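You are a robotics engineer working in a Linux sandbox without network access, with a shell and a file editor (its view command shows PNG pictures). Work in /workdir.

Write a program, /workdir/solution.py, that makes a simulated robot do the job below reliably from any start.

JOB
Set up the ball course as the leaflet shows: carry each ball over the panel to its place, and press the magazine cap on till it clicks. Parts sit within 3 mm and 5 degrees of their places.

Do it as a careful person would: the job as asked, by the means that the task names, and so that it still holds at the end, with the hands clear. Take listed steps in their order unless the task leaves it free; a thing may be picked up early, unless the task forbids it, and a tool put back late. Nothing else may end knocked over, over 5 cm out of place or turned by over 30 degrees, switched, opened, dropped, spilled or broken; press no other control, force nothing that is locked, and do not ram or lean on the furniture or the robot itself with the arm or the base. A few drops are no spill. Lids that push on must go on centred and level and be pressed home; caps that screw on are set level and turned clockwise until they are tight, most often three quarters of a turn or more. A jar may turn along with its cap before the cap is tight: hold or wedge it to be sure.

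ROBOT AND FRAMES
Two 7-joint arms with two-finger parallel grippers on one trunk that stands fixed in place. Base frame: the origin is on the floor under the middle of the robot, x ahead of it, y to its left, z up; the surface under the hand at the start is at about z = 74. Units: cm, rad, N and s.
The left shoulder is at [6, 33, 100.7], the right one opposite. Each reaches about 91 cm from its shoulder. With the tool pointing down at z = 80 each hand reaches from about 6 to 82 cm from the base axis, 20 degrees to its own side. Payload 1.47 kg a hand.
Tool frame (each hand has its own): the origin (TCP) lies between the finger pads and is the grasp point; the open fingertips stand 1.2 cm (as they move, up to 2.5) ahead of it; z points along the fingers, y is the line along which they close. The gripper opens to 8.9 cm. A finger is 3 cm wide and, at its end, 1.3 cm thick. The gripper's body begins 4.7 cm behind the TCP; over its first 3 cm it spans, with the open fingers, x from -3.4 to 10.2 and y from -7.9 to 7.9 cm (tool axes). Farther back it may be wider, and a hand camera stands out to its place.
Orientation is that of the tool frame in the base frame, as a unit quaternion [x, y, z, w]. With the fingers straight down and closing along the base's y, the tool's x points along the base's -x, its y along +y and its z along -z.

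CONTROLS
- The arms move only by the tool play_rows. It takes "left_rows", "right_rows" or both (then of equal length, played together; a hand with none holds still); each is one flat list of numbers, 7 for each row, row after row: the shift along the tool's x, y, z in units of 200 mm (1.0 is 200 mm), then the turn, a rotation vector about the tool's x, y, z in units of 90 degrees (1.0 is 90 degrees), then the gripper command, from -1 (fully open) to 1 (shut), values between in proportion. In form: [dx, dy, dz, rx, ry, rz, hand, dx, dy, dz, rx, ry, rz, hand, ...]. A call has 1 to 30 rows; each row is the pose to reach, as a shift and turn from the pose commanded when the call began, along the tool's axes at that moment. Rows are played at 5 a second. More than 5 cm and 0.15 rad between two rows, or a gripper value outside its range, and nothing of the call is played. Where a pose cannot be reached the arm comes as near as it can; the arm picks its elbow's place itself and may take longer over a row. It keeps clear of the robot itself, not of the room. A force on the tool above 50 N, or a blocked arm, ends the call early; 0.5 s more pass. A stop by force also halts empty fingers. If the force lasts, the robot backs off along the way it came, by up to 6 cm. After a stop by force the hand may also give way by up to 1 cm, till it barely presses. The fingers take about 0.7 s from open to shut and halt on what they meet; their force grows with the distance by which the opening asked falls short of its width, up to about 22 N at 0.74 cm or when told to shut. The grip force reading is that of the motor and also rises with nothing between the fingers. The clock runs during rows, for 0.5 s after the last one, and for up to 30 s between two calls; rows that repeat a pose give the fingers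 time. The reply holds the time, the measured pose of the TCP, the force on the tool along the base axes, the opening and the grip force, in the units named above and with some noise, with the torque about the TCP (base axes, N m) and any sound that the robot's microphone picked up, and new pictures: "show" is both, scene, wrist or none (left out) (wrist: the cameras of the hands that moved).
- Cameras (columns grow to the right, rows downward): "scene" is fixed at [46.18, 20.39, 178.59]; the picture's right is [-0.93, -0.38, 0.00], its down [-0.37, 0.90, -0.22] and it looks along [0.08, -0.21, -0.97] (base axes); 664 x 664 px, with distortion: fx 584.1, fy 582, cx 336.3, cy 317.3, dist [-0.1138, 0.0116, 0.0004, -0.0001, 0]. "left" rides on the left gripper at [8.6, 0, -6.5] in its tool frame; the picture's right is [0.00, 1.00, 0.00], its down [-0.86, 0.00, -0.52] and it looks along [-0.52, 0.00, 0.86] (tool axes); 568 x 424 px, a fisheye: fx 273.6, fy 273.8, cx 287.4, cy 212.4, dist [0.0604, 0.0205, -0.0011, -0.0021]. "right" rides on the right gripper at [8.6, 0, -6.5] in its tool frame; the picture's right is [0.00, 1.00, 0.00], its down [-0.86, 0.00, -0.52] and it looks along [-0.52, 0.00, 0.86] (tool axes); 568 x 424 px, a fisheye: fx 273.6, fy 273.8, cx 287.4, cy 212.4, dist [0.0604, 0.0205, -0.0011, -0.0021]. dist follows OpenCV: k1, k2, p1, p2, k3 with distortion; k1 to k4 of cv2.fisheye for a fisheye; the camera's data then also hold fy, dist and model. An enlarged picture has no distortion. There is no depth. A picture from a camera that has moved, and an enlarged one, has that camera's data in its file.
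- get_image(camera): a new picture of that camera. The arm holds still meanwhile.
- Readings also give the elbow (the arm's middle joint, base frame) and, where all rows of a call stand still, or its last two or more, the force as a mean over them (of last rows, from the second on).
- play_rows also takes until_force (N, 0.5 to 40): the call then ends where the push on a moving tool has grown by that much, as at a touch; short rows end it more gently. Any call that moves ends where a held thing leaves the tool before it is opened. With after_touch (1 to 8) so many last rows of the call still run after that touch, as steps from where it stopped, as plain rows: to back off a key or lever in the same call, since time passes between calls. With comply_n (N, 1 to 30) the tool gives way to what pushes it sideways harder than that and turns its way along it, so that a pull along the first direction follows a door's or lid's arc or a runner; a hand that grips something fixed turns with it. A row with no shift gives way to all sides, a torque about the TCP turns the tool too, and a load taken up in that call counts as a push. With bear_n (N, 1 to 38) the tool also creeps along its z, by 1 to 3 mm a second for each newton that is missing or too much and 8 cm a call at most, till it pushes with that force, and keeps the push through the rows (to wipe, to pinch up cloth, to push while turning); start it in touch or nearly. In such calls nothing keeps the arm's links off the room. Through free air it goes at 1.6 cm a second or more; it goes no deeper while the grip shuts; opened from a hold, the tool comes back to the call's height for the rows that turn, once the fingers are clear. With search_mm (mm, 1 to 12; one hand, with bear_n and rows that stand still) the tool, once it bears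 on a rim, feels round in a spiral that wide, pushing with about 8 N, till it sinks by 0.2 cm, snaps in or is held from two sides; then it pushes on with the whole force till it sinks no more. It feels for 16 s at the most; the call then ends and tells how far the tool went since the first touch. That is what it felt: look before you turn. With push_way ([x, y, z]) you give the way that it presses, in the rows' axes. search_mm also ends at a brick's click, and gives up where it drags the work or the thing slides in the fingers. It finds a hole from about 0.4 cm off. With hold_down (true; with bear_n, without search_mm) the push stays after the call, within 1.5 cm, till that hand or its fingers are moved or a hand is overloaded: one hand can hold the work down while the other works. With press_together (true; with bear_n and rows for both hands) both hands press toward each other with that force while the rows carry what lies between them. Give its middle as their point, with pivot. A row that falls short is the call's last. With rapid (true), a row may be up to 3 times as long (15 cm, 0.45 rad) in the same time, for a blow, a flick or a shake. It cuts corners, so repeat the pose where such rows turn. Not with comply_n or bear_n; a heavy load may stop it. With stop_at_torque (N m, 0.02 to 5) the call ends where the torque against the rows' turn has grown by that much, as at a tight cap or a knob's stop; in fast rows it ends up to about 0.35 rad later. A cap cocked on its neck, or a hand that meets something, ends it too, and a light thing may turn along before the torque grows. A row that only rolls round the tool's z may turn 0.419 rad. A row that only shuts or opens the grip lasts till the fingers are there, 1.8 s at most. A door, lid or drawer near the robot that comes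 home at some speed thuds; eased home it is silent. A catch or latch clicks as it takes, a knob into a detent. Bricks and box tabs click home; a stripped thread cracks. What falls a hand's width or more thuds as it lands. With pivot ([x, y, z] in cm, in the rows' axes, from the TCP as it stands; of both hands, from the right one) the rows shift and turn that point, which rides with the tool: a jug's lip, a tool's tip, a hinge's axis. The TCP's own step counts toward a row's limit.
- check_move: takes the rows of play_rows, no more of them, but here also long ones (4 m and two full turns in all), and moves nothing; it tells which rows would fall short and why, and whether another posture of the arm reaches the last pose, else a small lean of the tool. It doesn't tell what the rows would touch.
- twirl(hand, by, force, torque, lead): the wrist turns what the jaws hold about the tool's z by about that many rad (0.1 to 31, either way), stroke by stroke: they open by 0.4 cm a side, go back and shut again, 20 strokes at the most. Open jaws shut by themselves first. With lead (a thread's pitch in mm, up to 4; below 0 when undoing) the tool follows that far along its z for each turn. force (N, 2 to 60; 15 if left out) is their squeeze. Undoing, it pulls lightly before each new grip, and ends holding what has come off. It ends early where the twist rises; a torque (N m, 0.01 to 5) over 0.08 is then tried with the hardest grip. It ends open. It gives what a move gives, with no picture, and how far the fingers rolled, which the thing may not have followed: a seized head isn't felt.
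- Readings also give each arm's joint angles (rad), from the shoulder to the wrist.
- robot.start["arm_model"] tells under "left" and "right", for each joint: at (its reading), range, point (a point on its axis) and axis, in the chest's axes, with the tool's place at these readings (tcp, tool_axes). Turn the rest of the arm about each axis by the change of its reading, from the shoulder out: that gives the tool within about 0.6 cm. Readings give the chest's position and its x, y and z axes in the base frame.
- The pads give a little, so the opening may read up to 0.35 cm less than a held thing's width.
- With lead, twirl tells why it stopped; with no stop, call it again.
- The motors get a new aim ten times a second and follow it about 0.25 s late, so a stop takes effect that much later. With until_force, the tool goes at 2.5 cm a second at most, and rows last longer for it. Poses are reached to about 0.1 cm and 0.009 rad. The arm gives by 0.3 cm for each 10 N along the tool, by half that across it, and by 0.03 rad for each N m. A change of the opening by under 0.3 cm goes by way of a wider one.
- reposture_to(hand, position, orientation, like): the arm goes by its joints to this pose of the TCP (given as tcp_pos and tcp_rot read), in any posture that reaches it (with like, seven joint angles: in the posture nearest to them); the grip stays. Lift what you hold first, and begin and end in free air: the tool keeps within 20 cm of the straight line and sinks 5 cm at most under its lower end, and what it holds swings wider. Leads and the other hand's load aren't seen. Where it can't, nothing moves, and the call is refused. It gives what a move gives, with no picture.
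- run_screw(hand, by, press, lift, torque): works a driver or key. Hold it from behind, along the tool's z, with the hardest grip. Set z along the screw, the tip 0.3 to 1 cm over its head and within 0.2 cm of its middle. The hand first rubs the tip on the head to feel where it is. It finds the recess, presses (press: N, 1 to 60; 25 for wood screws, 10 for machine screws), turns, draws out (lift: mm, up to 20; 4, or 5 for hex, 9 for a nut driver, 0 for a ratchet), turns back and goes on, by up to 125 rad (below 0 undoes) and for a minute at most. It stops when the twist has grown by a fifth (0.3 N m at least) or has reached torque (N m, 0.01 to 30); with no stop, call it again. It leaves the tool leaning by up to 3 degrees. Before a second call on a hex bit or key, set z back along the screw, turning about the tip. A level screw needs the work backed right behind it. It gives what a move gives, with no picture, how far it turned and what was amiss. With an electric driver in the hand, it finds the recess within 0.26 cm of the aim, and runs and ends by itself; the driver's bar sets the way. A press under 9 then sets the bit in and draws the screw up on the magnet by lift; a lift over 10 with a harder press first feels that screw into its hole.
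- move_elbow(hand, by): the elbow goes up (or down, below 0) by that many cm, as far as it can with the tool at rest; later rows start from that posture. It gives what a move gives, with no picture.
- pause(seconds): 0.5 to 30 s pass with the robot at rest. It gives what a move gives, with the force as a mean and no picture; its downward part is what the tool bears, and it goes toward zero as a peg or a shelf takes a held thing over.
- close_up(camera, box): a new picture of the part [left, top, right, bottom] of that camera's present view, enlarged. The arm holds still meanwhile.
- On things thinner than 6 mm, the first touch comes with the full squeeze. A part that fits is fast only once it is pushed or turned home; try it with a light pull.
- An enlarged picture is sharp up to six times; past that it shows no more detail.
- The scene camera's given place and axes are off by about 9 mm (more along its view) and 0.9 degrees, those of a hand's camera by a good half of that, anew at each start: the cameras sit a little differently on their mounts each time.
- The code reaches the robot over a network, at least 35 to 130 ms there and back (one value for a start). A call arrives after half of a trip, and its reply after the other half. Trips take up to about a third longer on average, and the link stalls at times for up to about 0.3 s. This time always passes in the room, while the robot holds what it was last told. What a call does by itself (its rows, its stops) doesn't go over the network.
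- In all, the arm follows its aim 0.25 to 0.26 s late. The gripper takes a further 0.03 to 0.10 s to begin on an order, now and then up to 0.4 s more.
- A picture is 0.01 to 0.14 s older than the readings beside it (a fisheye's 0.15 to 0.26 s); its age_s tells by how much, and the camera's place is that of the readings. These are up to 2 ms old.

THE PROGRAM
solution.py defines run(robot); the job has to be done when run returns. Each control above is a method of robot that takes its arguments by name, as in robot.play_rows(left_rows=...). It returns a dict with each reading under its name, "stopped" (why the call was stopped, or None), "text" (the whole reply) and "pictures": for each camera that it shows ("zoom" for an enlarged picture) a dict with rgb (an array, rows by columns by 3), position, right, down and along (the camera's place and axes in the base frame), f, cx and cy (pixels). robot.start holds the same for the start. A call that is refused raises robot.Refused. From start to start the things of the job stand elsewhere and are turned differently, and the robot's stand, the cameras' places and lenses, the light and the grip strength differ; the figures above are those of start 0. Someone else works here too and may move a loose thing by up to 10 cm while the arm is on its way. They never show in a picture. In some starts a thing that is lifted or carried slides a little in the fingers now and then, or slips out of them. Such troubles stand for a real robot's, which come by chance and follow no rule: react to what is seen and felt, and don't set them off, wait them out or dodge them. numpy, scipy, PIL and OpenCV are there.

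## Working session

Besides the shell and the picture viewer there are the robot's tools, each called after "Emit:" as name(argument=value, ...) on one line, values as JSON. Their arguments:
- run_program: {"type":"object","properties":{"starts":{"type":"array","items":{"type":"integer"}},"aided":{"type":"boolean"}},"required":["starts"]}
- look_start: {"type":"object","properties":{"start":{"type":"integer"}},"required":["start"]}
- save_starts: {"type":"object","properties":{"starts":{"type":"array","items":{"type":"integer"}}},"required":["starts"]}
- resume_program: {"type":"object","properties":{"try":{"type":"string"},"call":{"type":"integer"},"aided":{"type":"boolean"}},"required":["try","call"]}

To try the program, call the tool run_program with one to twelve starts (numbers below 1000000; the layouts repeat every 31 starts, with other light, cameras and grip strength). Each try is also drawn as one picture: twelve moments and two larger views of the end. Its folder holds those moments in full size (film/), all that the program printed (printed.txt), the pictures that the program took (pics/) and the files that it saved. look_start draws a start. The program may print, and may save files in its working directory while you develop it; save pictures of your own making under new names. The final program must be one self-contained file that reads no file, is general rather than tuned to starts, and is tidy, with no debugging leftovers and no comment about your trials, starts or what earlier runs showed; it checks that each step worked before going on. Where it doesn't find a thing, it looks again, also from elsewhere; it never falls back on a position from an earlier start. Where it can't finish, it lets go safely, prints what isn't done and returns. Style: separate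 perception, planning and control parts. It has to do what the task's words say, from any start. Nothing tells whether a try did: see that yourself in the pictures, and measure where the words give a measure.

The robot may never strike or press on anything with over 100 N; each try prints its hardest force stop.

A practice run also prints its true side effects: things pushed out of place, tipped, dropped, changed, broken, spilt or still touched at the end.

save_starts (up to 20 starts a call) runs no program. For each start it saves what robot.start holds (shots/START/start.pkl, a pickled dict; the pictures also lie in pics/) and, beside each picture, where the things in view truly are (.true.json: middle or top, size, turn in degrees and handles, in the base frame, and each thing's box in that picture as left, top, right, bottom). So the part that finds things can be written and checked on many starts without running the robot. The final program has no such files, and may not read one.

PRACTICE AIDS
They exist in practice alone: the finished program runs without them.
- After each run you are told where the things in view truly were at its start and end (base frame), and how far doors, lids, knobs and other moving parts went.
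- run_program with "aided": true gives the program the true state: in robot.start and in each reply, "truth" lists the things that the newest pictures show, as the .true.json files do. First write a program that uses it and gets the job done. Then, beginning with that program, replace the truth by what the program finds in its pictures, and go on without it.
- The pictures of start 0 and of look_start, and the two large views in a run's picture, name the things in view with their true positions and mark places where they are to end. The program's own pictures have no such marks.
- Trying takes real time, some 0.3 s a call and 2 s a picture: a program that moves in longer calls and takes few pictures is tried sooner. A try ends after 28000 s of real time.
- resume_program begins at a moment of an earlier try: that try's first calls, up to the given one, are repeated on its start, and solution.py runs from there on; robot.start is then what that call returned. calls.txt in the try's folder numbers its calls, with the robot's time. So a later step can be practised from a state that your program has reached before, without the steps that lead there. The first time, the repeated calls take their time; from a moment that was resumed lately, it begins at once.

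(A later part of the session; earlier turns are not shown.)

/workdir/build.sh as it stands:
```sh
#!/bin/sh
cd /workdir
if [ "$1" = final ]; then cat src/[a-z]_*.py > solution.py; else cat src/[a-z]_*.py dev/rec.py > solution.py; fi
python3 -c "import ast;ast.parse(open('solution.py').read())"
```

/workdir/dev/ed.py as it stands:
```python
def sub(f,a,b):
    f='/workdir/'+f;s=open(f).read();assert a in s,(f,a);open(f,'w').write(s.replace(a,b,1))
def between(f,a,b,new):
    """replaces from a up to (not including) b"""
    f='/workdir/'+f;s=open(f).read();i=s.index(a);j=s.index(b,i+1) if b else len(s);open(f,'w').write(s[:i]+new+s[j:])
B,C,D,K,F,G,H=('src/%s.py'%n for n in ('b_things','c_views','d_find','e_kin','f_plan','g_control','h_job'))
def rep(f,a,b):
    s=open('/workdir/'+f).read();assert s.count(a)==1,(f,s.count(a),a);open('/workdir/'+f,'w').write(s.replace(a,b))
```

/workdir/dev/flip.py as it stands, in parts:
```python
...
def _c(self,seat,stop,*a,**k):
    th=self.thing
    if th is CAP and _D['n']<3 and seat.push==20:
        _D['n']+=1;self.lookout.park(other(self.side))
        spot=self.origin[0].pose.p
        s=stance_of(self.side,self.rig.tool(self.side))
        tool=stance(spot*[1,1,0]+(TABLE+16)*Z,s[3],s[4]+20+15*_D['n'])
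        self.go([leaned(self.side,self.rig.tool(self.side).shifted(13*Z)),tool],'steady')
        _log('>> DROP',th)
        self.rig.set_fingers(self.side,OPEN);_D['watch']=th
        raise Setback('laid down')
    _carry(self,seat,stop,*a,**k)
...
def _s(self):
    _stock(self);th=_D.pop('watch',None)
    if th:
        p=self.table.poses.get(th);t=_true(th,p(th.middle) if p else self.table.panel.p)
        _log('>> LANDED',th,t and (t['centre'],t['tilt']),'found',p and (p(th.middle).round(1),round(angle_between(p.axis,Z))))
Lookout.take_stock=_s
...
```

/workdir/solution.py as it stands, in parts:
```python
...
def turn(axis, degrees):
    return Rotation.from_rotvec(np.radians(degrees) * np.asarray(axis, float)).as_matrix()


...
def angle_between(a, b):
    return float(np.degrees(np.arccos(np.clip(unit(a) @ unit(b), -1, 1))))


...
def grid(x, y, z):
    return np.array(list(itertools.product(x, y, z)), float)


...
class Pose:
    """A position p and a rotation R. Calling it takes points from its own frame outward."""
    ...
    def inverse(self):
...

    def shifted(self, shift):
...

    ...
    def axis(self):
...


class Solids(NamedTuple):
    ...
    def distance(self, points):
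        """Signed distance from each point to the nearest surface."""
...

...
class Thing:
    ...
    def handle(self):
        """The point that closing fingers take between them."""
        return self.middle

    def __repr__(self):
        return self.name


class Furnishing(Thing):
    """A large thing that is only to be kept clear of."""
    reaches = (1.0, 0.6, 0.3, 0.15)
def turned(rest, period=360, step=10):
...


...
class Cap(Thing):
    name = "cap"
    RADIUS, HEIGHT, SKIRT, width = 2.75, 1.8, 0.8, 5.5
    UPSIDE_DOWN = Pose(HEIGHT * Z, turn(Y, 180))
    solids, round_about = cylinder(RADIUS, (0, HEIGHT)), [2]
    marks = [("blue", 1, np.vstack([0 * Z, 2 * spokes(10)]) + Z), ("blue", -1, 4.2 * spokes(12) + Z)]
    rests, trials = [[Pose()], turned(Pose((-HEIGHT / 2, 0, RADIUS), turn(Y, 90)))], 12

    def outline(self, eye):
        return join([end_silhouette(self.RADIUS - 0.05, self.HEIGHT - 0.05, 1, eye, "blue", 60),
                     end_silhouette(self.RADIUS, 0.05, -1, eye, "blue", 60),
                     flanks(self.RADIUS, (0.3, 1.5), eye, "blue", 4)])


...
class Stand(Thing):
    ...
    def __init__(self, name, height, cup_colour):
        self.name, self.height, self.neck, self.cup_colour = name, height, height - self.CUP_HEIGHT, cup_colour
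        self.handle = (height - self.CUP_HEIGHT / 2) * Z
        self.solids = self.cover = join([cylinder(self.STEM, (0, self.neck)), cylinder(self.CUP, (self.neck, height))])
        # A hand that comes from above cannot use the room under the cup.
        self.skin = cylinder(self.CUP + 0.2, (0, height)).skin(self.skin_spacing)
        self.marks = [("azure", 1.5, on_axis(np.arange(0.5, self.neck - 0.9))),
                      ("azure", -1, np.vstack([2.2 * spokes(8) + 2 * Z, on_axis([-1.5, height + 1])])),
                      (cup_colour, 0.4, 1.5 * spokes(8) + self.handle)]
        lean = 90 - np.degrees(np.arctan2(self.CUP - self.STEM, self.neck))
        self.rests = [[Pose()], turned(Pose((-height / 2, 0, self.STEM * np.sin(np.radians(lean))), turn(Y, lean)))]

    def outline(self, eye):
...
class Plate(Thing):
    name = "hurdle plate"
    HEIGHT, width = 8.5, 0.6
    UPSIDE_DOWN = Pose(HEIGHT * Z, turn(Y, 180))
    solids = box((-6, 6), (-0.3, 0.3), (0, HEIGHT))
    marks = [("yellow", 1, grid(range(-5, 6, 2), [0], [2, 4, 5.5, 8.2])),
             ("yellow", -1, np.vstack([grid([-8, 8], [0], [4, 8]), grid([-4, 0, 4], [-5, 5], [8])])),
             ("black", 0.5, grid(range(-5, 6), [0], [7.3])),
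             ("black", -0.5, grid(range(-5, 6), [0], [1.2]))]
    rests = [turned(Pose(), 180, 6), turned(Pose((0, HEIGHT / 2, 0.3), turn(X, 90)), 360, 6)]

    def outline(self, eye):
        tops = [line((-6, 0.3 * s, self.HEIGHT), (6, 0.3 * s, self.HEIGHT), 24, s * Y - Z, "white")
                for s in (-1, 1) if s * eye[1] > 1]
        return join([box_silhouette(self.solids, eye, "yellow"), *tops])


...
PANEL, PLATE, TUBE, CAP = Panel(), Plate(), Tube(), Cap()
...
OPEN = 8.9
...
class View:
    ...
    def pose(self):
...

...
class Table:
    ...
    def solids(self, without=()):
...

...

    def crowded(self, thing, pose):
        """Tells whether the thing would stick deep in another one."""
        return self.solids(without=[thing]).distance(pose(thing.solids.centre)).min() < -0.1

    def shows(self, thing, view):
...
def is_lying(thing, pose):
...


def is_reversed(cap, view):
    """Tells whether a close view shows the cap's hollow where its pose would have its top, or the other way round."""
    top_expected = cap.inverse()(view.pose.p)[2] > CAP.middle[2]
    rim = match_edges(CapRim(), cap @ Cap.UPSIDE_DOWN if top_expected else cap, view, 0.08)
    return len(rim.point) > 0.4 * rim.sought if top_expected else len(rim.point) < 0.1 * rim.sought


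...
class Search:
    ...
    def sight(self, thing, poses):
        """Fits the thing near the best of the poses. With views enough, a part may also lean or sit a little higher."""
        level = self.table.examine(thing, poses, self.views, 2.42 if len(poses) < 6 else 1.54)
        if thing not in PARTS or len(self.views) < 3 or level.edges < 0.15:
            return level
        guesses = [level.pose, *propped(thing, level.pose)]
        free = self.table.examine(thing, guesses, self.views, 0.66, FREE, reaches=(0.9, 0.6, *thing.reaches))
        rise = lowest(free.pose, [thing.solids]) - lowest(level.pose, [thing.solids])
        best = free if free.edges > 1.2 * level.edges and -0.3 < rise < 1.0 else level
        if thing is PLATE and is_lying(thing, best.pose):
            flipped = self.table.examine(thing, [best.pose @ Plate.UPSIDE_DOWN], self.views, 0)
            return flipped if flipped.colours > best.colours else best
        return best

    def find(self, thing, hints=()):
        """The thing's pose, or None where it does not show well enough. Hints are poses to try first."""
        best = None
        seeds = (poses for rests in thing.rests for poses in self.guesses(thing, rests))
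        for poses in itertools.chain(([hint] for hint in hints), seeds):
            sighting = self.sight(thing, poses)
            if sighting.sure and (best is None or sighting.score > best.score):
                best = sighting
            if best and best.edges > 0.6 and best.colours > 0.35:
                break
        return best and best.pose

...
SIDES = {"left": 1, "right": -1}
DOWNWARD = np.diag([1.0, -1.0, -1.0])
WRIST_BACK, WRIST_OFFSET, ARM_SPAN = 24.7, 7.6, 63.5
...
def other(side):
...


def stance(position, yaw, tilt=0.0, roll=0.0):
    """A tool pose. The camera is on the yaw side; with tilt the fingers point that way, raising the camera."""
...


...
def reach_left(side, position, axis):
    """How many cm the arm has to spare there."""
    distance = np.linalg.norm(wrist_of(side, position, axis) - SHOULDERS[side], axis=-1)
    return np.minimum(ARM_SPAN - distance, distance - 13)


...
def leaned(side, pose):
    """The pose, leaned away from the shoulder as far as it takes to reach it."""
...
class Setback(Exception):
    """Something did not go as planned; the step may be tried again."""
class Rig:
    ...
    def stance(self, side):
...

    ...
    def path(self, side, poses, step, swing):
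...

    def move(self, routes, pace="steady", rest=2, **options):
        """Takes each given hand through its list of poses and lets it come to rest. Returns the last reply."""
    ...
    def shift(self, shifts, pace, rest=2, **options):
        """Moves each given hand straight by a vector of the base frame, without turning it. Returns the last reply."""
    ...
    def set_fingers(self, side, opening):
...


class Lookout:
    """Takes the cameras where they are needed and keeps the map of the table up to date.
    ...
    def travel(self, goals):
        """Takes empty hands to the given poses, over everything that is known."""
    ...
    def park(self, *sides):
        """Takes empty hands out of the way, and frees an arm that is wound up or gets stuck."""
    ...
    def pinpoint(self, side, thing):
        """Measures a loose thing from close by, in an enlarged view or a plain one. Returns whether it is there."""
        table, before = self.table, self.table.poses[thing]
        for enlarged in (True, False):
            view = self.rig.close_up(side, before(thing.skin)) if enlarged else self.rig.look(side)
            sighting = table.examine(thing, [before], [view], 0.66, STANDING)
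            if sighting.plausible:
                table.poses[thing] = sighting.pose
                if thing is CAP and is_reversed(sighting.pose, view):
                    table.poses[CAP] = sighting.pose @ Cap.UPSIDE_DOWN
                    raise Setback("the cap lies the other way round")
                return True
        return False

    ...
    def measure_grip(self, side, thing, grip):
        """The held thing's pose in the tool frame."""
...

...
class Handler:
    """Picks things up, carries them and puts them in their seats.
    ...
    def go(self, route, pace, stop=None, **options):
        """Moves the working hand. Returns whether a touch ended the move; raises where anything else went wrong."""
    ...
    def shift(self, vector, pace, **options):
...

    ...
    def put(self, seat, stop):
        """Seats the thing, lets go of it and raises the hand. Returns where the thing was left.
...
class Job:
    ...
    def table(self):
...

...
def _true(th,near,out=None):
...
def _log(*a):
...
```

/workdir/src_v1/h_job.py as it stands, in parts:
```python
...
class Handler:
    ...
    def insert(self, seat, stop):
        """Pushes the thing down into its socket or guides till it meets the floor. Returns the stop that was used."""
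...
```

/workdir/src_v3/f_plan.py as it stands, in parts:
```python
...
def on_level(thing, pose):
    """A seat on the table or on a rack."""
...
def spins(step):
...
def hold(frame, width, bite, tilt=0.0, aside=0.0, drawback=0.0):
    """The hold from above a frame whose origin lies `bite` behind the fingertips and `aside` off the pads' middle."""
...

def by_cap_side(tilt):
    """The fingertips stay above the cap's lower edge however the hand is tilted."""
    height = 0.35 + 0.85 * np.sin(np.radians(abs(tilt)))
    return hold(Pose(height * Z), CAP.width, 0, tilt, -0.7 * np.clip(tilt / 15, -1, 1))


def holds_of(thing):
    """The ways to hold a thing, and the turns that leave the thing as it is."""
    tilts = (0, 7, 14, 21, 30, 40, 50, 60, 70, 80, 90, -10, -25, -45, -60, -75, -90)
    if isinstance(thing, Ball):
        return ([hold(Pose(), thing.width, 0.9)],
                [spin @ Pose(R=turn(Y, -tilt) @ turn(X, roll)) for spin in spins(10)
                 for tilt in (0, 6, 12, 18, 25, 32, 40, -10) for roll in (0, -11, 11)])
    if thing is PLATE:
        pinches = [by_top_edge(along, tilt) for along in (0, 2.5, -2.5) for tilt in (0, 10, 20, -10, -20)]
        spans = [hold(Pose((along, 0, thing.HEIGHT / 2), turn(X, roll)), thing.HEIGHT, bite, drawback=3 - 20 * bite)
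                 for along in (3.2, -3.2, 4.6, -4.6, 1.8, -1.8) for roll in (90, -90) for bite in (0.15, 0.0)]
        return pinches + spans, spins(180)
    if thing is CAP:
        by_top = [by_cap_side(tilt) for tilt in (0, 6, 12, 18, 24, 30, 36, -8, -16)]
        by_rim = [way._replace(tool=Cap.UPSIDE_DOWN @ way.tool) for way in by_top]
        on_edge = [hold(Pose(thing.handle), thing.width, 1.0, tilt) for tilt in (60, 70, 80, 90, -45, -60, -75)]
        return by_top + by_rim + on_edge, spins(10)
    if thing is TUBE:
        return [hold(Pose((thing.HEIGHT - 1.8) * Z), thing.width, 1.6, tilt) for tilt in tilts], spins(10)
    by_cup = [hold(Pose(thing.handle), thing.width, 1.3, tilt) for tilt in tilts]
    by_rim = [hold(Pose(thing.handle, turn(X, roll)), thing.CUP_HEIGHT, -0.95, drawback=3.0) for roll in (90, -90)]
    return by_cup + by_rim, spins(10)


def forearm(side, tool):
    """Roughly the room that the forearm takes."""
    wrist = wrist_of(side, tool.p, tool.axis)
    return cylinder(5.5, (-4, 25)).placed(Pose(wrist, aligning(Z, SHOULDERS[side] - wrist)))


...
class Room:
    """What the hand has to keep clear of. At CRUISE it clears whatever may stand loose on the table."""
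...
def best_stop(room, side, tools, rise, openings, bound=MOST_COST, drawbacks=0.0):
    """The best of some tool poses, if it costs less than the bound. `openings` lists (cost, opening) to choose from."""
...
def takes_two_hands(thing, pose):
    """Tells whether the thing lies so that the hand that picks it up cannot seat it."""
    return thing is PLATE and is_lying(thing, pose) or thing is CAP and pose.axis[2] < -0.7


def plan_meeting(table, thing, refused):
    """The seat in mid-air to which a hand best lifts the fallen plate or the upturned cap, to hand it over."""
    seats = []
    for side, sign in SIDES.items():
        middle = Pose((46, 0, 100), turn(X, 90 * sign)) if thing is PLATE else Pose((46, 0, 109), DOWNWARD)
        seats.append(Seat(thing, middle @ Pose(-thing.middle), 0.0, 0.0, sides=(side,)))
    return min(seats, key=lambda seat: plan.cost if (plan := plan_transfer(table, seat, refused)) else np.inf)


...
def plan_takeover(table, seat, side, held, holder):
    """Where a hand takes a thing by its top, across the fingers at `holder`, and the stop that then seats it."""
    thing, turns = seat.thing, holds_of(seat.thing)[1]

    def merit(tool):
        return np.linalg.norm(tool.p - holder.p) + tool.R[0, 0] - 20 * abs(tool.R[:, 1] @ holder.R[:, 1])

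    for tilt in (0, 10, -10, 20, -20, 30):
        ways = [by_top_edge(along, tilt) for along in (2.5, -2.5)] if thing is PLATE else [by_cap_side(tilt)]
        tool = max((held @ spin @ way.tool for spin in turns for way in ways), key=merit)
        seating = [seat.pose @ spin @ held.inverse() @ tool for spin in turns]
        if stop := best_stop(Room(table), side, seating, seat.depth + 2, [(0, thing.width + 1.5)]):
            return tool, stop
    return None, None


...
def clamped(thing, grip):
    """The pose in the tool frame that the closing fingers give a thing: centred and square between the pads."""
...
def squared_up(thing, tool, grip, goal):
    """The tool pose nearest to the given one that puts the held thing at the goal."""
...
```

```bash
cd /workdir/dev; grep -n "UPSIDE_DOWN" ../src/*.py; cat > /tmp/e.py <<'E'
from ed import *
rep(B,'''        return self.middle

    def __repr__''','''        return self.middle

    @cached_property
    def upside_down(self):
        """Its pose, in its own frame, if it is turned over on the spot."""
        return Pose(2 * self.middle, turn(Y, 180))

    def __repr__''')
rep(B,'''    RADIUS, HEIGHT, SKIRT, width = 2.75, 1.8, 0.8, 5.5
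    UPSIDE_DOWN = Pose(HEIGHT * Z, turn(Y, 180))
''','''    RADIUS, HEIGHT, SKIRT, width = 2.75, 1.8, 0.8, 5.5
''')
rep(B,'''    HEIGHT, width = 8.5, 0.6
    UPSIDE_DOWN = Pose(HEIGHT * Z, turn(Y, 180))
''','''    HEIGHT, width = 8.5, 0.6
''')
rep(B,'''        self.rests = [[Pose()], turned(Pose((-height / 2, 0, self.STEM * np.sin(np.radians(lean))), turn(Y, lean)))]
''','''        lying = Pose((-height / 2, 0, self.STEM * np.sin(np.radians(lean))), turn(Y, lean))
        self.rests = [[Pose()], [self.upside_down], turned(lying)]
''')
rep(D,'cap @ Cap.UPSIDE_DOWN if','cap @ CAP.upside_down if')
rep(D,'best.pose @ Plate.UPSIDE_DOWN','best.pose @ thing.upside_down')
rep(H,'sighting.pose @ Cap.UPSIDE_DOWN','sighting.pose @ CAP.upside_down')
rep(D,'''    def crowded(self, thing, pose):
        """Tells whether the thing would stick deep in another one."""
        return self.solids(without=[thing]).distance(pose(thing.solids.centre)).min() < -0.1
''','''    def crowded(self, thing, pose, room=-0.1):
        """Tells whether the thing would stick so deep in another one that its middle has less than that room."""
        return self.solids(without=[thing]).distance(pose(thing.solids.centre)).min() < room
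''')
rep(D,'''            if sighting.sure and (best is None or sighting.score > best.score):
''','''            impossible = isinstance(thing, Ball) and self.table.crowded(thing, sighting.pose, 0.7)
            if sighting.sure and not impossible and (best is None or sighting.score > best.score):
''')
rep(K,'return np.minimum(ARM_SPAN - distance, distance - 13)','return np.minimum(ARM_SPAN - distance, (distance - 13) / 2)')
rep(F,'''def by_cap_side(tilt):
    """The fingertips stay above the cap's lower edge however the hand is tilted."""
    height = 0.35 + 0.85 * np.sin(np.radians(abs(tilt)))
    return hold(Pose(height * Z), CAP.width, 0, tilt, -0.7 * np.clip(tilt / 15, -1, 1))
''','''def by_top(thing, tilt):
    """The usual hold on a round part. The fingertips stay above the cap's lower edge however the hand is tilted."""
    if thing is CAP:
        height = 0.35 + 0.85 * np.sin(np.radians(abs(tilt)))
        return hold(Pose(height * Z), thing.width, 0, tilt, -0.7 * np.clip(tilt / 15, -1, 1))
    if thing is TUBE:
        return hold(Pose((thing.HEIGHT - 1.8) * Z), thing.width, 1.6, tilt)
    return hold(Pose(thing.handle), thing.width, 1.3, tilt)
''')
between(F,'    if thing is CAP:\n        by_top = ','def forearm','''    if thing is CAP:
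        upright = [by_top(thing, tilt) for tilt in (0, 6, 12, 18, 24, 30, 36, -8, -16)]
        upturned = [way._replace(tool=thing.upside_down @ way.tool) for way in upright]
        on_edge = [hold(Pose(thing.handle), thing.width, 1.0, tilt) for tilt in (60, 70, 80, 90, -45, -60, -75)]
        return upright + upturned + on_edge, spins(10)
    holds = [by_top(thing, tilt) for tilt in tilts]
    if isinstance(thing, Stand):
        holds += [hold(Pose(thing.handle, turn(X, roll)), thing.CUP_HEIGHT, -0.95, drawback=3.0) for roll in (90, -90)]
        holds += [hold(Pose(1.4 * Z, DOWNWARD), 2 * thing.STEM, 1.3, tilt) for tilt in (0, 10, 20, 30, 40, -10)]
    return holds, spins(10)


''')
rep(F,'''    return thing is PLATE and is_lying(thing, pose) or thing is CAP and pose.axis[2] < -0.7
''','''    return is_lying(thing, pose) if thing is PLATE else not isinstance(thing, Ball) and pose.axis[2] < -0.7
''')
rep(F,'lifts the fallen plate or the upturned cap, to hand it over','lifts the fallen plate or an upturned part, to hand it over')
rep(F,'else [by_cap_side(tilt)]','else [by_top(thing, tilt)]')
E
python3 -c "import sys;sys.path.insert(0,'.');exec(open('/tmp/e.py').read())"; grep -n "UPSIDE_DOWN\|by_cap_side" ../src/*.py *.py; sed -n '/^def holds_of/,/^def forearm/p' ../src/f_plan.py
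cat > upturn.py <<'E'

# ---- practice harness: stands the stands on their cups on the bare table ----
STEPS=tuple(s for s in STEPS if s.thing in _ONLY)
_D={'done':set()}
_carry=Handler.carry
def _c(self,seat,stop,*a,**k):
    th=self.thing
    if th not in _D['done'] and isinstance(th,Stand) and seat.push==8:
        _D['done'].add(th);rig=self.rig
        giver=self.side;taker=other(giver);sign=SIDES[giver]
        self.lookout.park(taker)
        self.go([leaned(giver,rig.tool(giver).shifted(18*Z)),stance((46,0,110),-40*sign,0)],'steady')
        self.go([squared_up(th,stance((46,0,110),-90*sign,90,-45*sign),self.grip,Pose((46,-4*sign,110),turn(X,-90*sign)))],'steady')
        self.grip=self.lookout.measure_grip(giver,th,self.grip);held=self.held_pose;holder=rig.tool(giver)
        way=holds_of(th)[0][-6]
        tool=max((held@s@way.tool for s in spins(10)),key=lambda t:t.R[0,0]-20*abs(t.R[:,1]@holder.R[:,1]))
        rig.asked_opening[taker]=4.0
        self.lookout.travel({taker:tool@Pose(-9*Z)});rig.move({taker:[tool]},'slow',until_force=4);rig.set_fingers(taker,0)
        rig.set_fingers(giver,OPEN);rig.shift({giver:-8*rig.tool(giver).axis},'slow')
        self.side,self.grip,self.width=taker,clamped(th,rig.tool(taker).inverse()@held),way.width
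        rng=np.random.default_rng(int(abs(rig.tool(taker).p[0])*1e4))
        spots=self.table.panel(grid(np.arange(-20,20,2),np.arange(-40,39,2),[0]))
        spots=spots[self.table.solids().distance(spots+Z)>5];rng.shuffle(spots)
        for spot in spots:
            seat=on_level(th,th.upside_down.shifted(spot))
            stop=best_stop(Room(self.table),taker,[seat.pose@s@self.grip.inverse() for s in spins(10)],4,[(0,3.5)],1.5)
            if stop: break
        _carry(self,seat,stop,watched=False)
        self.put(seat,stop);_log('>> DROP',th,spot);_D['watch']=th
        raise Setback('laid down')
    _carry(self,seat,stop,*a,**k)
Handler.carry=_c
_stock=Lookout.take_stock
def _s(self):
    _stock(self);th=_D.pop('watch',None)
    if th:
        p=self.table.poses.get(th);t=_true(th,p(th.middle) if p else self.table.panel.p)
        _log('>> LANDED',th,t and (t['centre'],t['tilt']),'found',p and (p(th.middle).round(1),round(angle_between(p.axis,Z))))
Lookout.take_stock=_s
E
cd ..; ./build.sh; echo "_ONLY=(SHORT_STAND,TALL_STAND)" >> solution.py; cat dev/upturn.py >> solution.py
```

```text
../src/b_things.py:112:    UPSIDE_DOWN = Pose(HEIGHT * Z, turn(Y, 180))
../src/b_things.py:177:    UPSIDE_DOWN = Pose(HEIGHT * Z, turn(Y, 180))
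../src/d_find.py:143:    rim = match_edges(CapRim(), cap @ Cap.UPSIDE_DOWN if top_expected else cap, view, 0.08)
../src/d_find.py:225:            flipped = self.table.examine(thing, [best.pose @ Plate.UPSIDE_DOWN], self.views, 0)
../src/f_plan.py:134:        by_rim = [way._replace(tool=Cap.UPSIDE_DOWN @ way.tool) for way in by_top]
../src/h_job.py:144:                    table.poses[CAP] = sighting.pose @ Cap.UPSIDE_DOWN
capflip.py:7:    T=c[0].table;T.poses[CAP]=T.poses[CAP]@Cap.UPSIDE_DOWN
def holds_of(thing):
    """The ways to hold a thing, and the turns that leave the thing as it is."""
    tilts = (0, 7, 14, 21, 30, 40, 50, 60, 70, 80, 90, -10, -25, -45, -60, -75, -90)
    if isinstance(thing, Ball):
        return ([hold(Pose(), thing.width, 0.9)],
                [spin @ Pose(R=turn(Y, -tilt) @ turn(X, roll)) for spin in spins(10)
                 for tilt in (0, 6, 12, 18, 25, 32, 40, -10) for roll in (0, -11, 11)])
    if thing is PLATE:
        pinches = [by_top_edge(along, tilt) for along in (0, 2.5, -2.5) for tilt in (0, 10, 20, -10, -20)]
        spans = [hold(Pose((along, 0, thing.HEIGHT / 2), turn(X, roll)), thing.HEIGHT, bite, drawback=3 - 20 * bite)
                 for along in (3.2, -3.2, 4.6, -4.6, 1.8, -1.8) for roll in (90, -90) for bite in (0.15, 0.0)]
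        return pinches + spans, spins(180)
    if thing is CAP:
        upright = [by_top(thing, tilt) for tilt in (0, 6, 12, 18, 24, 30, 36, -8, -16)]
        upturned = [way._replace(tool=thing.upside_down @ way.tool) for way in upright]
        on_edge = [hold(Pose(thing.handle), thing.width, 1.0, tilt) for tilt in (60, 70, 80, 90, -45, -60, -75)]
        return upright + upturned + on_edge, spins(10)
    holds = [by_top(thing, tilt) for tilt in tilts]
    if isinstance(thing, Stand):
        holds += [hold(Pose(thing.handle, turn(X, roll)), thing.CUP_HEIGHT, -0.95, drawback=3.0) for roll in (90, -90)]
        holds += [hold(Pose(1.4 * Z, DOWNWARD), 2 * thing.STEM, 1.3, tilt) for tilt in (0, 10, 20, 30, 40, -10)]
    return holds, spins(10)


def forearm(side, tool):
```

Emit:
run_program(starts=[208,147], aided=true)

```text
start 208: the program ran to its end; ended at 632 s after 335 calls; force stops 0; side effects: none; picture: runs/033_start208/film.png
truly, at the start (base frame, cm): magazine tube middle [62.0, 22.5, 80.1], turned 61.0 degrees; tall ball stand middle [47.3, 39.2, 79.4], turned 13.0 degrees; short ball stand middle [63.9, 13.4, 77.4], turned -23.0 degrees; hurdle plate middle [35.7, 10.2, 79.0], turned -100.0 degrees; practice ball middle [60.4, -6.3, 75.9], turned 99.0 degrees; practice ball middle [39.8, -0.4, 75.9], turned -167.0 degrees; practice ball middle [31.6, -6.0, 75.9], turned 148.0 degrees; practice ball middle [53.9, -39.9, 75.9], turned -135.0 degrees; practice ball middle [31.5, -13.3, 75.9], turned 116.0 degrees; magazine cap middle [62.3, 3.5, 74.9], turned 147.0 degrees; ball rack middle [46.5, -23.5, 74.5], turned -90.0 degrees; parts rack middle [37.0, 17.1, 75.3], turned -100.0 degrees
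truly, at the end (base frame, cm): magazine tube middle [62.0, 22.5, 80.1], turned 61.0 degrees; tall ball stand middle [54.5, -6.0, 82.8], turned 137.0 degrees; short ball stand middle [46.5, -6.0, 80.8], turned 144.0 degrees; hurdle plate middle [35.7, 10.2, 79.0], turned -100.0 degrees; practice ball middle [60.4, -6.3, 75.9], turned 99.0 degrees; practice ball middle [39.8, -0.4, 75.9], turned -167.0 degrees; practice ball middle [31.6, -6.0, 75.9], turned 148.0 degrees; practice ball middle [53.9, -39.9, 75.9], turned -135.0 degrees; practice ball middle [31.5, -13.3, 75.9], turned 116.0 degrees; magazine cap middle [62.3, 3.5, 74.9], turned 147.0 degrees
Setback: laid down.
Setback: the tall stand did not go in.
Setback: the tall stand slipped out of the fingers.
The ball course is set up.
real 666 cpu 176

start 147: the program ran to its end; ended at 459 s after 225 calls; force stops 0; side effects: none; picture: runs/033_start147/film.png
truly, at the start (base frame, cm): magazine tube middle [54.2, 46.9, 80.1], turned 17.0 degrees; tall ball stand middle [74.0, 28.3, 79.4], turned -46.0 degrees; short ball stand middle [44.3, 41.3, 77.4], turned 93.0 degrees; hurdle plate middle [46.9, 16.8, 79.0], turned -90.0 degrees; practice ball middle [69.8, -29.0, 75.9], turned -165.0 degrees; practice ball middle [48.6, 5.0, 75.9], turned -137.0 degrees; practice ball middle [50.9, -33.2, 75.9], turned 100.0 degrees; practice ball middle [46.3, -16.3, 75.9], turned 115.0 degrees; practice ball middle [55.4, 7.2, 75.9], turned -161.0 degrees; magazine cap middle [62.9, 40.1, 74.9], turned -136.0 degrees; parts rack middle [46.9, 23.8, 75.3], turned -90.0 degrees; ball rack middle [61.5, -18.5, 74.5], turned -90.0 degrees
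truly, at the end (base frame, cm): magazine tube middle [54.2, 46.9, 80.1], turned 17.0 degrees; tall ball stand middle [69.5, -1.0, 82.8], turned -76.0 degrees; short ball stand middle [61.5, -0.9, 80.8], turned -118.0 degrees; hurdle plate middle [46.9, 16.8, 79.0], turned -90.0 degrees; practice ball middle [69.8, -29.0, 75.9], turned -165.0 degrees; practice ball middle [48.6, 5.0, 75.9], turned -137.0 degrees; practice ball middle [50.9, -33.2, 75.9], turned 100.0 degrees; practice ball middle [46.3, -16.3, 75.9], turned 115.0 degrees; practice ball middle [55.4, 7.2, 75.9], turned -161.0 degrees; magazine cap middle [62.9, 40.1, 74.9], turned -136.0 degrees
Setback: laid down.
Setback: laid down.
The ball course is set up.
real 530 cpu 167
```

```bash
cd /workdir; for s in 208 147; do echo == $s; grep -E ">>|PLAN|CLEAR|TRUE slide|blocked|call|CANNOT|grip" runs/033_start$s/dev.log | cut -c1-170; done
```

```text
== 208
 22  23 PLAN short stand left 0.0 gap 1.93 [ 64.  13.  81. -40.   0.   0.] [ 47.  -6.  85. -50.   0.  -0.]
 35  67   grip [-0.1   0.    7.38] [-1.   0.   0.5] [ 0. -4.  0.] open 4.15
 39  81   grip [-0.03  0.    7.56] [0.7 0.  1.7] [ 0. 22.  0.] open 4.15
 45  98    TRUE slide short stand [ 0.9 -0.2 -4.6] tilt 91 at [46.0, -0.5, 110.1] open 1.56
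 48 110   grip [ 0.26  0.   -0.02] [1.5 0.  1.9] [  0. -21.  -0.] open 1.56
 53 118    call play_rows None stopped in row 7 (right hand): the force on the tool changed by as much as was asked; the 
 54 118   grip [ 0.29 -0.    0.01] [ 0.3 -0.   0.3] [ -0. -28.   0.] open 1.56
 56 122 >> DROP short stand [ 62.57 -32.95  74.01]
 56 122 >> Setback: laid down.
 75 145 >> LANDED short stand ([62.6, -32.9, 77.4], 180) found (array([ 62.7, -32.9,  77.4]), 180)
 75 145 PLAN short stand NONE
 75 145 PLAN short stand right 0.0 gap 2.00 [ 63. -33.  81.  -0.   0.   0.] [ 46.   0. 112.  40.  -0.   0.]
 75 145 PLAN short stand right 0.0 gap 2.00 [ 63. -33.  81.  -0.   0.   0.] [ 46.   0. 112.  40.  -0.   0.]
 87 179   grip [ 0.05 -0.   -0.06] [ 1.   0.  -0.6] [-0. -9.  0.] open 1.55
 88 186    TRUE slide short stand [ 0.3 -0.3  2. ] tilt 179 at [45.8, -0.2, 111.5] open 1.55
 92 196   grip [0.07 0.   0.11] [0.3 0.  1.7] [ 0. -8. -0.] open 1.55
 98 214    TRUE slide short stand [-0.9 -0.5  2.4] tilt 89 at [46.0, 3.6, 112.1] open 4.17
105 231   grip [-0.17 -0.    7.18] [-0.5 -0.  -0.4] [ 0. -2. -0.] open 4.17
112 243    call play_rows None stopped in row 6 (left hand): the force on the tool changed by as much as was asked; the c
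114 243   grip [-0.3  -0.    7.22] [-1.3  0.   0.4] [  0. -21.  -0.] open 4.17
118 248 PLAN tall stand left 0.0 gap 2.00 [47. 39. 85. 10.  0.  0.] [ 55.  -6.  89. -40.   0.  -0.]
132 263   grip [ 0.09  0.   11.32] [0.1 0.  0. ] [ 0. -1.  0.] open 4.14
136 279   grip [ 0.16  0.   11.57] [ 0.8 -0.   2.5] [ 0. 19.  0.] open 4.14
142 296    TRUE slide tall stand [-0.1  0.4 -6.6] tilt 90 at [45.9, 1.3, 109.9] open 1.61
145 308   grip [-0.   -0.   -0.04] [-0.3 -0.   3.4] [-0.  5.  0.] open 1.61
150 316   grip [ 0.06  0.   -0.14] [ 0.7  0.  -1. ] [-0. -7.  0.] open 1.61
152 319   grip [-0.02 -0.   -0.06] [-0.9 -0.   0.8] [-0.  8.  0.] open 1.61
160 330   grip [ 0.05 -0.   -0.09] [ 0.7 -0.  -0.3] [-0. -6.  0.] open 1.61
162 332   grip [ 0.01  0.   -0.07] [-0.3  0.   0.2] [-0.  5.  0.] open 1.61
167 340   grip [ 0.09 -0.   -0.1 ] [ 0.8 -0.  -0.3] [-0. -7.  0.] open 1.61
169 342   grip [-0.03  0.   -0.02] [-1.3  0.   0.8] [-0.  9.  0.] open 1.61
177 353   grip [ 0.08 -0.   -0.1 ] [ 1.2 -0.  -0.8] [-0. -7.  0.] open 1.61
179 355   grip [-0.03  0.   -0.05] [-1.2  0.   0.5] [ 0. 10.  0.] open 1.61
184 364   grip [ 0.1  -0.   -0.12] [ 1.3 -0.  -0.7] [  0. -10.   0.] open 1.61
186 366   grip [-0.02  0.   -0.02] [-1.2  0.   1. ] [-0.  8.  0.] open 1.61
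191 374   grip [ 0.11  0.   -0.13] [ 1.4 -0.  -1.1] [-0. -8.  0.] open 1.61
193 376   grip [-0.    0.   -0.06] [-1.1  0.   0.7] [-0.  9.  0.] open 1.61
198 384   grip [ 0.08  0.   -0.11] [ 0.9  0.  -0.6] [ 0. -7.  0.] open 1.61
199 387 >> Setback: the tall stand did not go in.
205 399   grip [ 0.17  0.   -0.21] [ 0.9  0.  -1. ] [ 0. -6. -0.] open 1.61
206 405    call play_rows None stopped in row 16 (right hand): the force on the tool changed by as much as was asked; the
207 406    call play_rows thud 
225 428 PLAN tall stand left 2.1 gap 1.94 [ 45.  38.  77.  49. -12.   0.] [ 54.  -5.  88. -30.  70.  -0.]
237 470   grip [-9.45  0.    4.61] [-0.1  0.  -0.5] [-0. -4.  0.] open 4.15
238 478    call play_rows None stopped in row 30 (left hand): the held thing left the tool; the commanded pose is now the
238 478    TRUE slide tall stand [-103.6  -25.8   -6.4] tilt 82 at [50.5, 1.2, 78.5] open 0.02
238 478 >> Setback: the tall stand slipped out of the fingers.
257 500 CLEAR tall stand [46.04 35.03 74.77]
257 500 PLAN tall stand left 7.2 gap 0.45 [51. -3. 83.  1. -0. -8.] [56. 35. 80. 90. -0. -8.]
268 542    TRUE slide tall stand [ 4.5 -0.1 -0.3] tilt 82 at [50.9, 1.3, 81.5] open 1.28
269 542   grip [ -0.1  -10.2    4.09] [-1.6  0.   6.3] [ -0. 436.  -0.] open 1.28
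271 549   CANNOT right [35. 19. 93. 45. 71.  0.]
275 552   grip [  0.47 -10.2    3.44] [ 5.6  0.  -6.5] [  0. 436.   0.] open 1.28
282 563    call play_rows None stopped in row 7 (left hand): the force on the tool changed by as much as was asked; the c
284 563   grip [  0.45 -10.2    3.36] [-0.1 -0.  -0.7] [-0.  0. -0.] open 1.28
288 567 PLAN tall stand left 2.1 gap 1.85 [ 56.  35.  77.  -0. -12.   1.] [ 54.  -5.  88. -30.  70.  -0.]
301 586   grip [-9.73  0.    4.44] [-0.1 -0.  -0.6] [-0. -2.  0.] open 4.18
306 596   grip [-9.64  0.    4.51] [ 0.9 -0.   0.6] [-0. -3.  0.] open 4.18
312 606    call play_rows None stopped in row 8 (left hand): the force on the tool changed by as much as was asked; the c
314 606   grip [-9.63  0.    4.42] [ 0.1  0.  -0.9] [-0. -9.  0.] open 4.18
335 631 >> The ball course is set up.
335 631 >> real 666 cpu 176
== 147
 22  22 PLAN short stand left 0.0 gap 2.00 [44. 41. 81. -0.  0.  0.] [ 62.  -1.  85. -30.   0.  -0.]
 34  64   grip [-0.03 -0.    7.32] [-0.6 -0.   0.3] [-0. -2.  0.] open 4.15
 38  79   grip [-0.01  0.    7.32] [ 0.2  0.  -0. ] [-0.  6. -0.] open 4.15
 44  97    TRUE slide short stand [-0.6 -0.8 -6.2] tilt 90 at [46.1, -0.6, 110.0] open 1.56
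 47 109   grip [ 0.05  0.   -0.11] [1.  0.  0.8] [  0. -19.  -0.] open 1.56
 51 117    call play_rows None stopped in row 6 (right hand): the force on the tool changed by as much as was asked; the 
 52 117   grip [ 0.14 -0.   -0.18] [ 0.9 -0.  -0.7] [ -0. -19.   0.] open 1.56
 54 121 >> DROP short stand [ 45.5  -23.98  74.02]
 54 121 >> Setback: laid down.
 73 143 >> LANDED short stand None found (array([ 45.6, -24. ,  77.4]), 180)
 73 143 PLAN short stand left 0.9 gap 2.00 [ 46. -24.  81. -60.  10.   0.] [ 46.   0. 112. -40.  10.   0.]
 73 143 PLAN short stand right 0.0 gap 2.00 [ 46. -24.  81.  10.   0.  -0.] [ 46.   0. 112.  40.  -0.   0.]
 73 143 PLAN short stand right 0.0 gap 2.00 [ 46. -24.  81.  10.   0.  -0.] [ 46.   0. 112.  40.  -0.   0.]
 85 185   grip [ 0.1  -0.   -0.24] [ 0.5 -0.  -0.7] [-0. -7.  0.] open 1.57
 89 200   grip [ 0.25 -0.   -0.33] [ 1.5  0.  -0.9] [ -0. -15.   0.] open 1.57
 95 218    TRUE slide short stand [ 1.5 -1.   4.7] tilt 89 at [46.0, 3.4, 112.1] open 4.19
102 233   grip [0.13 0.   7.13] [ 0.5 -0.  -0.7] [ 0. -2. -0.] open 4.19
106 242    call play_rows None stopped in row 7 (left hand): the force on the tool changed by as much as was asked; the c
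108 242   grip [0.02 0.   7.13] [-1.1  0.  -0.1] [  0. -24.  -0.] open 4.19
112 247 PLAN tall stand left 0.8 gap 0.57 [ 74.  28.  85. -10.  14.  -0.] [ 69.  -1.  89. -30.  14.  -0.]
125 261   grip [-2.46  0.   10.99] [ 0.2 -0.   0.1] [-0. -0.  0.] open 4.16
129 277   grip [-2.43 -0.   10.96] [ 0.3 -0.  -0.3] [ 0.  2. -0.] open 4.16
135 295    TRUE slide tall stand [11.7 -0.4 -5.8] tilt 90 at [46.0, 1.4, 110.0] open 1.56
138 308   grip [ 0.07 -0.   -0.19] [ 0.4 -0.   0.1] [ -0. -10.   0.] open 1.56
142 315    call play_rows None stopped in row 7 (right hand): the force on the tool changed by as much as was asked; the 
143 315   grip [ 0.02  0.   -0.14] [-0.5  0.   0.4] [-0. -4.  0.] open 1.56
145 320 >> DROP tall stand [49.51 -3.98 74.01]
145 320 >> Setback: laid down.
164 343 >> LANDED tall stand ([49.5, -3.9, 79.4], 180) found (array([49.5, -3.9, 79.4]), 180)
164 343 PLAN tall stand left 0.1 gap 2.00 [ 49.  -4.  85. -40.  -0.   0.] [ 46.   0. 114. -40.  -0.   0.]
164 343 PLAN tall stand right 0.1 gap 2.00 [49. -4. 85. 30.  0.  0.] [ 46.   0. 114.  40.  -0.   0.]
164 343 PLAN tall stand left 0.1 gap 2.00 [ 49.  -4.  85. -40.  -0.   0.] [ 46.   0. 114. -40.  -0.   0.]
177 374   grip [ 0.08 -0.   -0.26] [ 0.1  0.  -0.4] [-0.  5. -0.] open 1.63
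181 387   grip [ 0.21 -0.   -0.34] [ 1.3  0.  -0.8] [ -0. -10.   0.] open 1.63
187 405    TRUE slide tall stand [-7.4  0.7  5.4] tilt 90 at [46.0, -5.4, 114.0] open 4.13
195 421   grip [-1.72  0.   11.01] [ 0.   0.  -0.6] [-0. -7.  0.] open 4.13
202 433    call play_rows None stopped in row 11 (right hand): the force on the tool changed by as much as was asked; the
204 433   grip [-1.92  0.   11.04] [-2.1  0.   0.3] [ -0. -18.   0.] open 4.13
225 459 >> The ball course is set up.
225 459 >> real 530 cpu 167
```

```bash
cd /workdir; ./build.sh final; awk 'length>120{print FILENAME": "FNR}' solution.py; python3 -m pyflakes solution.py 2>&1 | head; ./build.sh; df -h /workdir | tail -1; du -sh runs
```

```text
python3.13: No module named pyflakes
/dev/vda        252G  6.1G   76G   8% /
4.6G	runs
```

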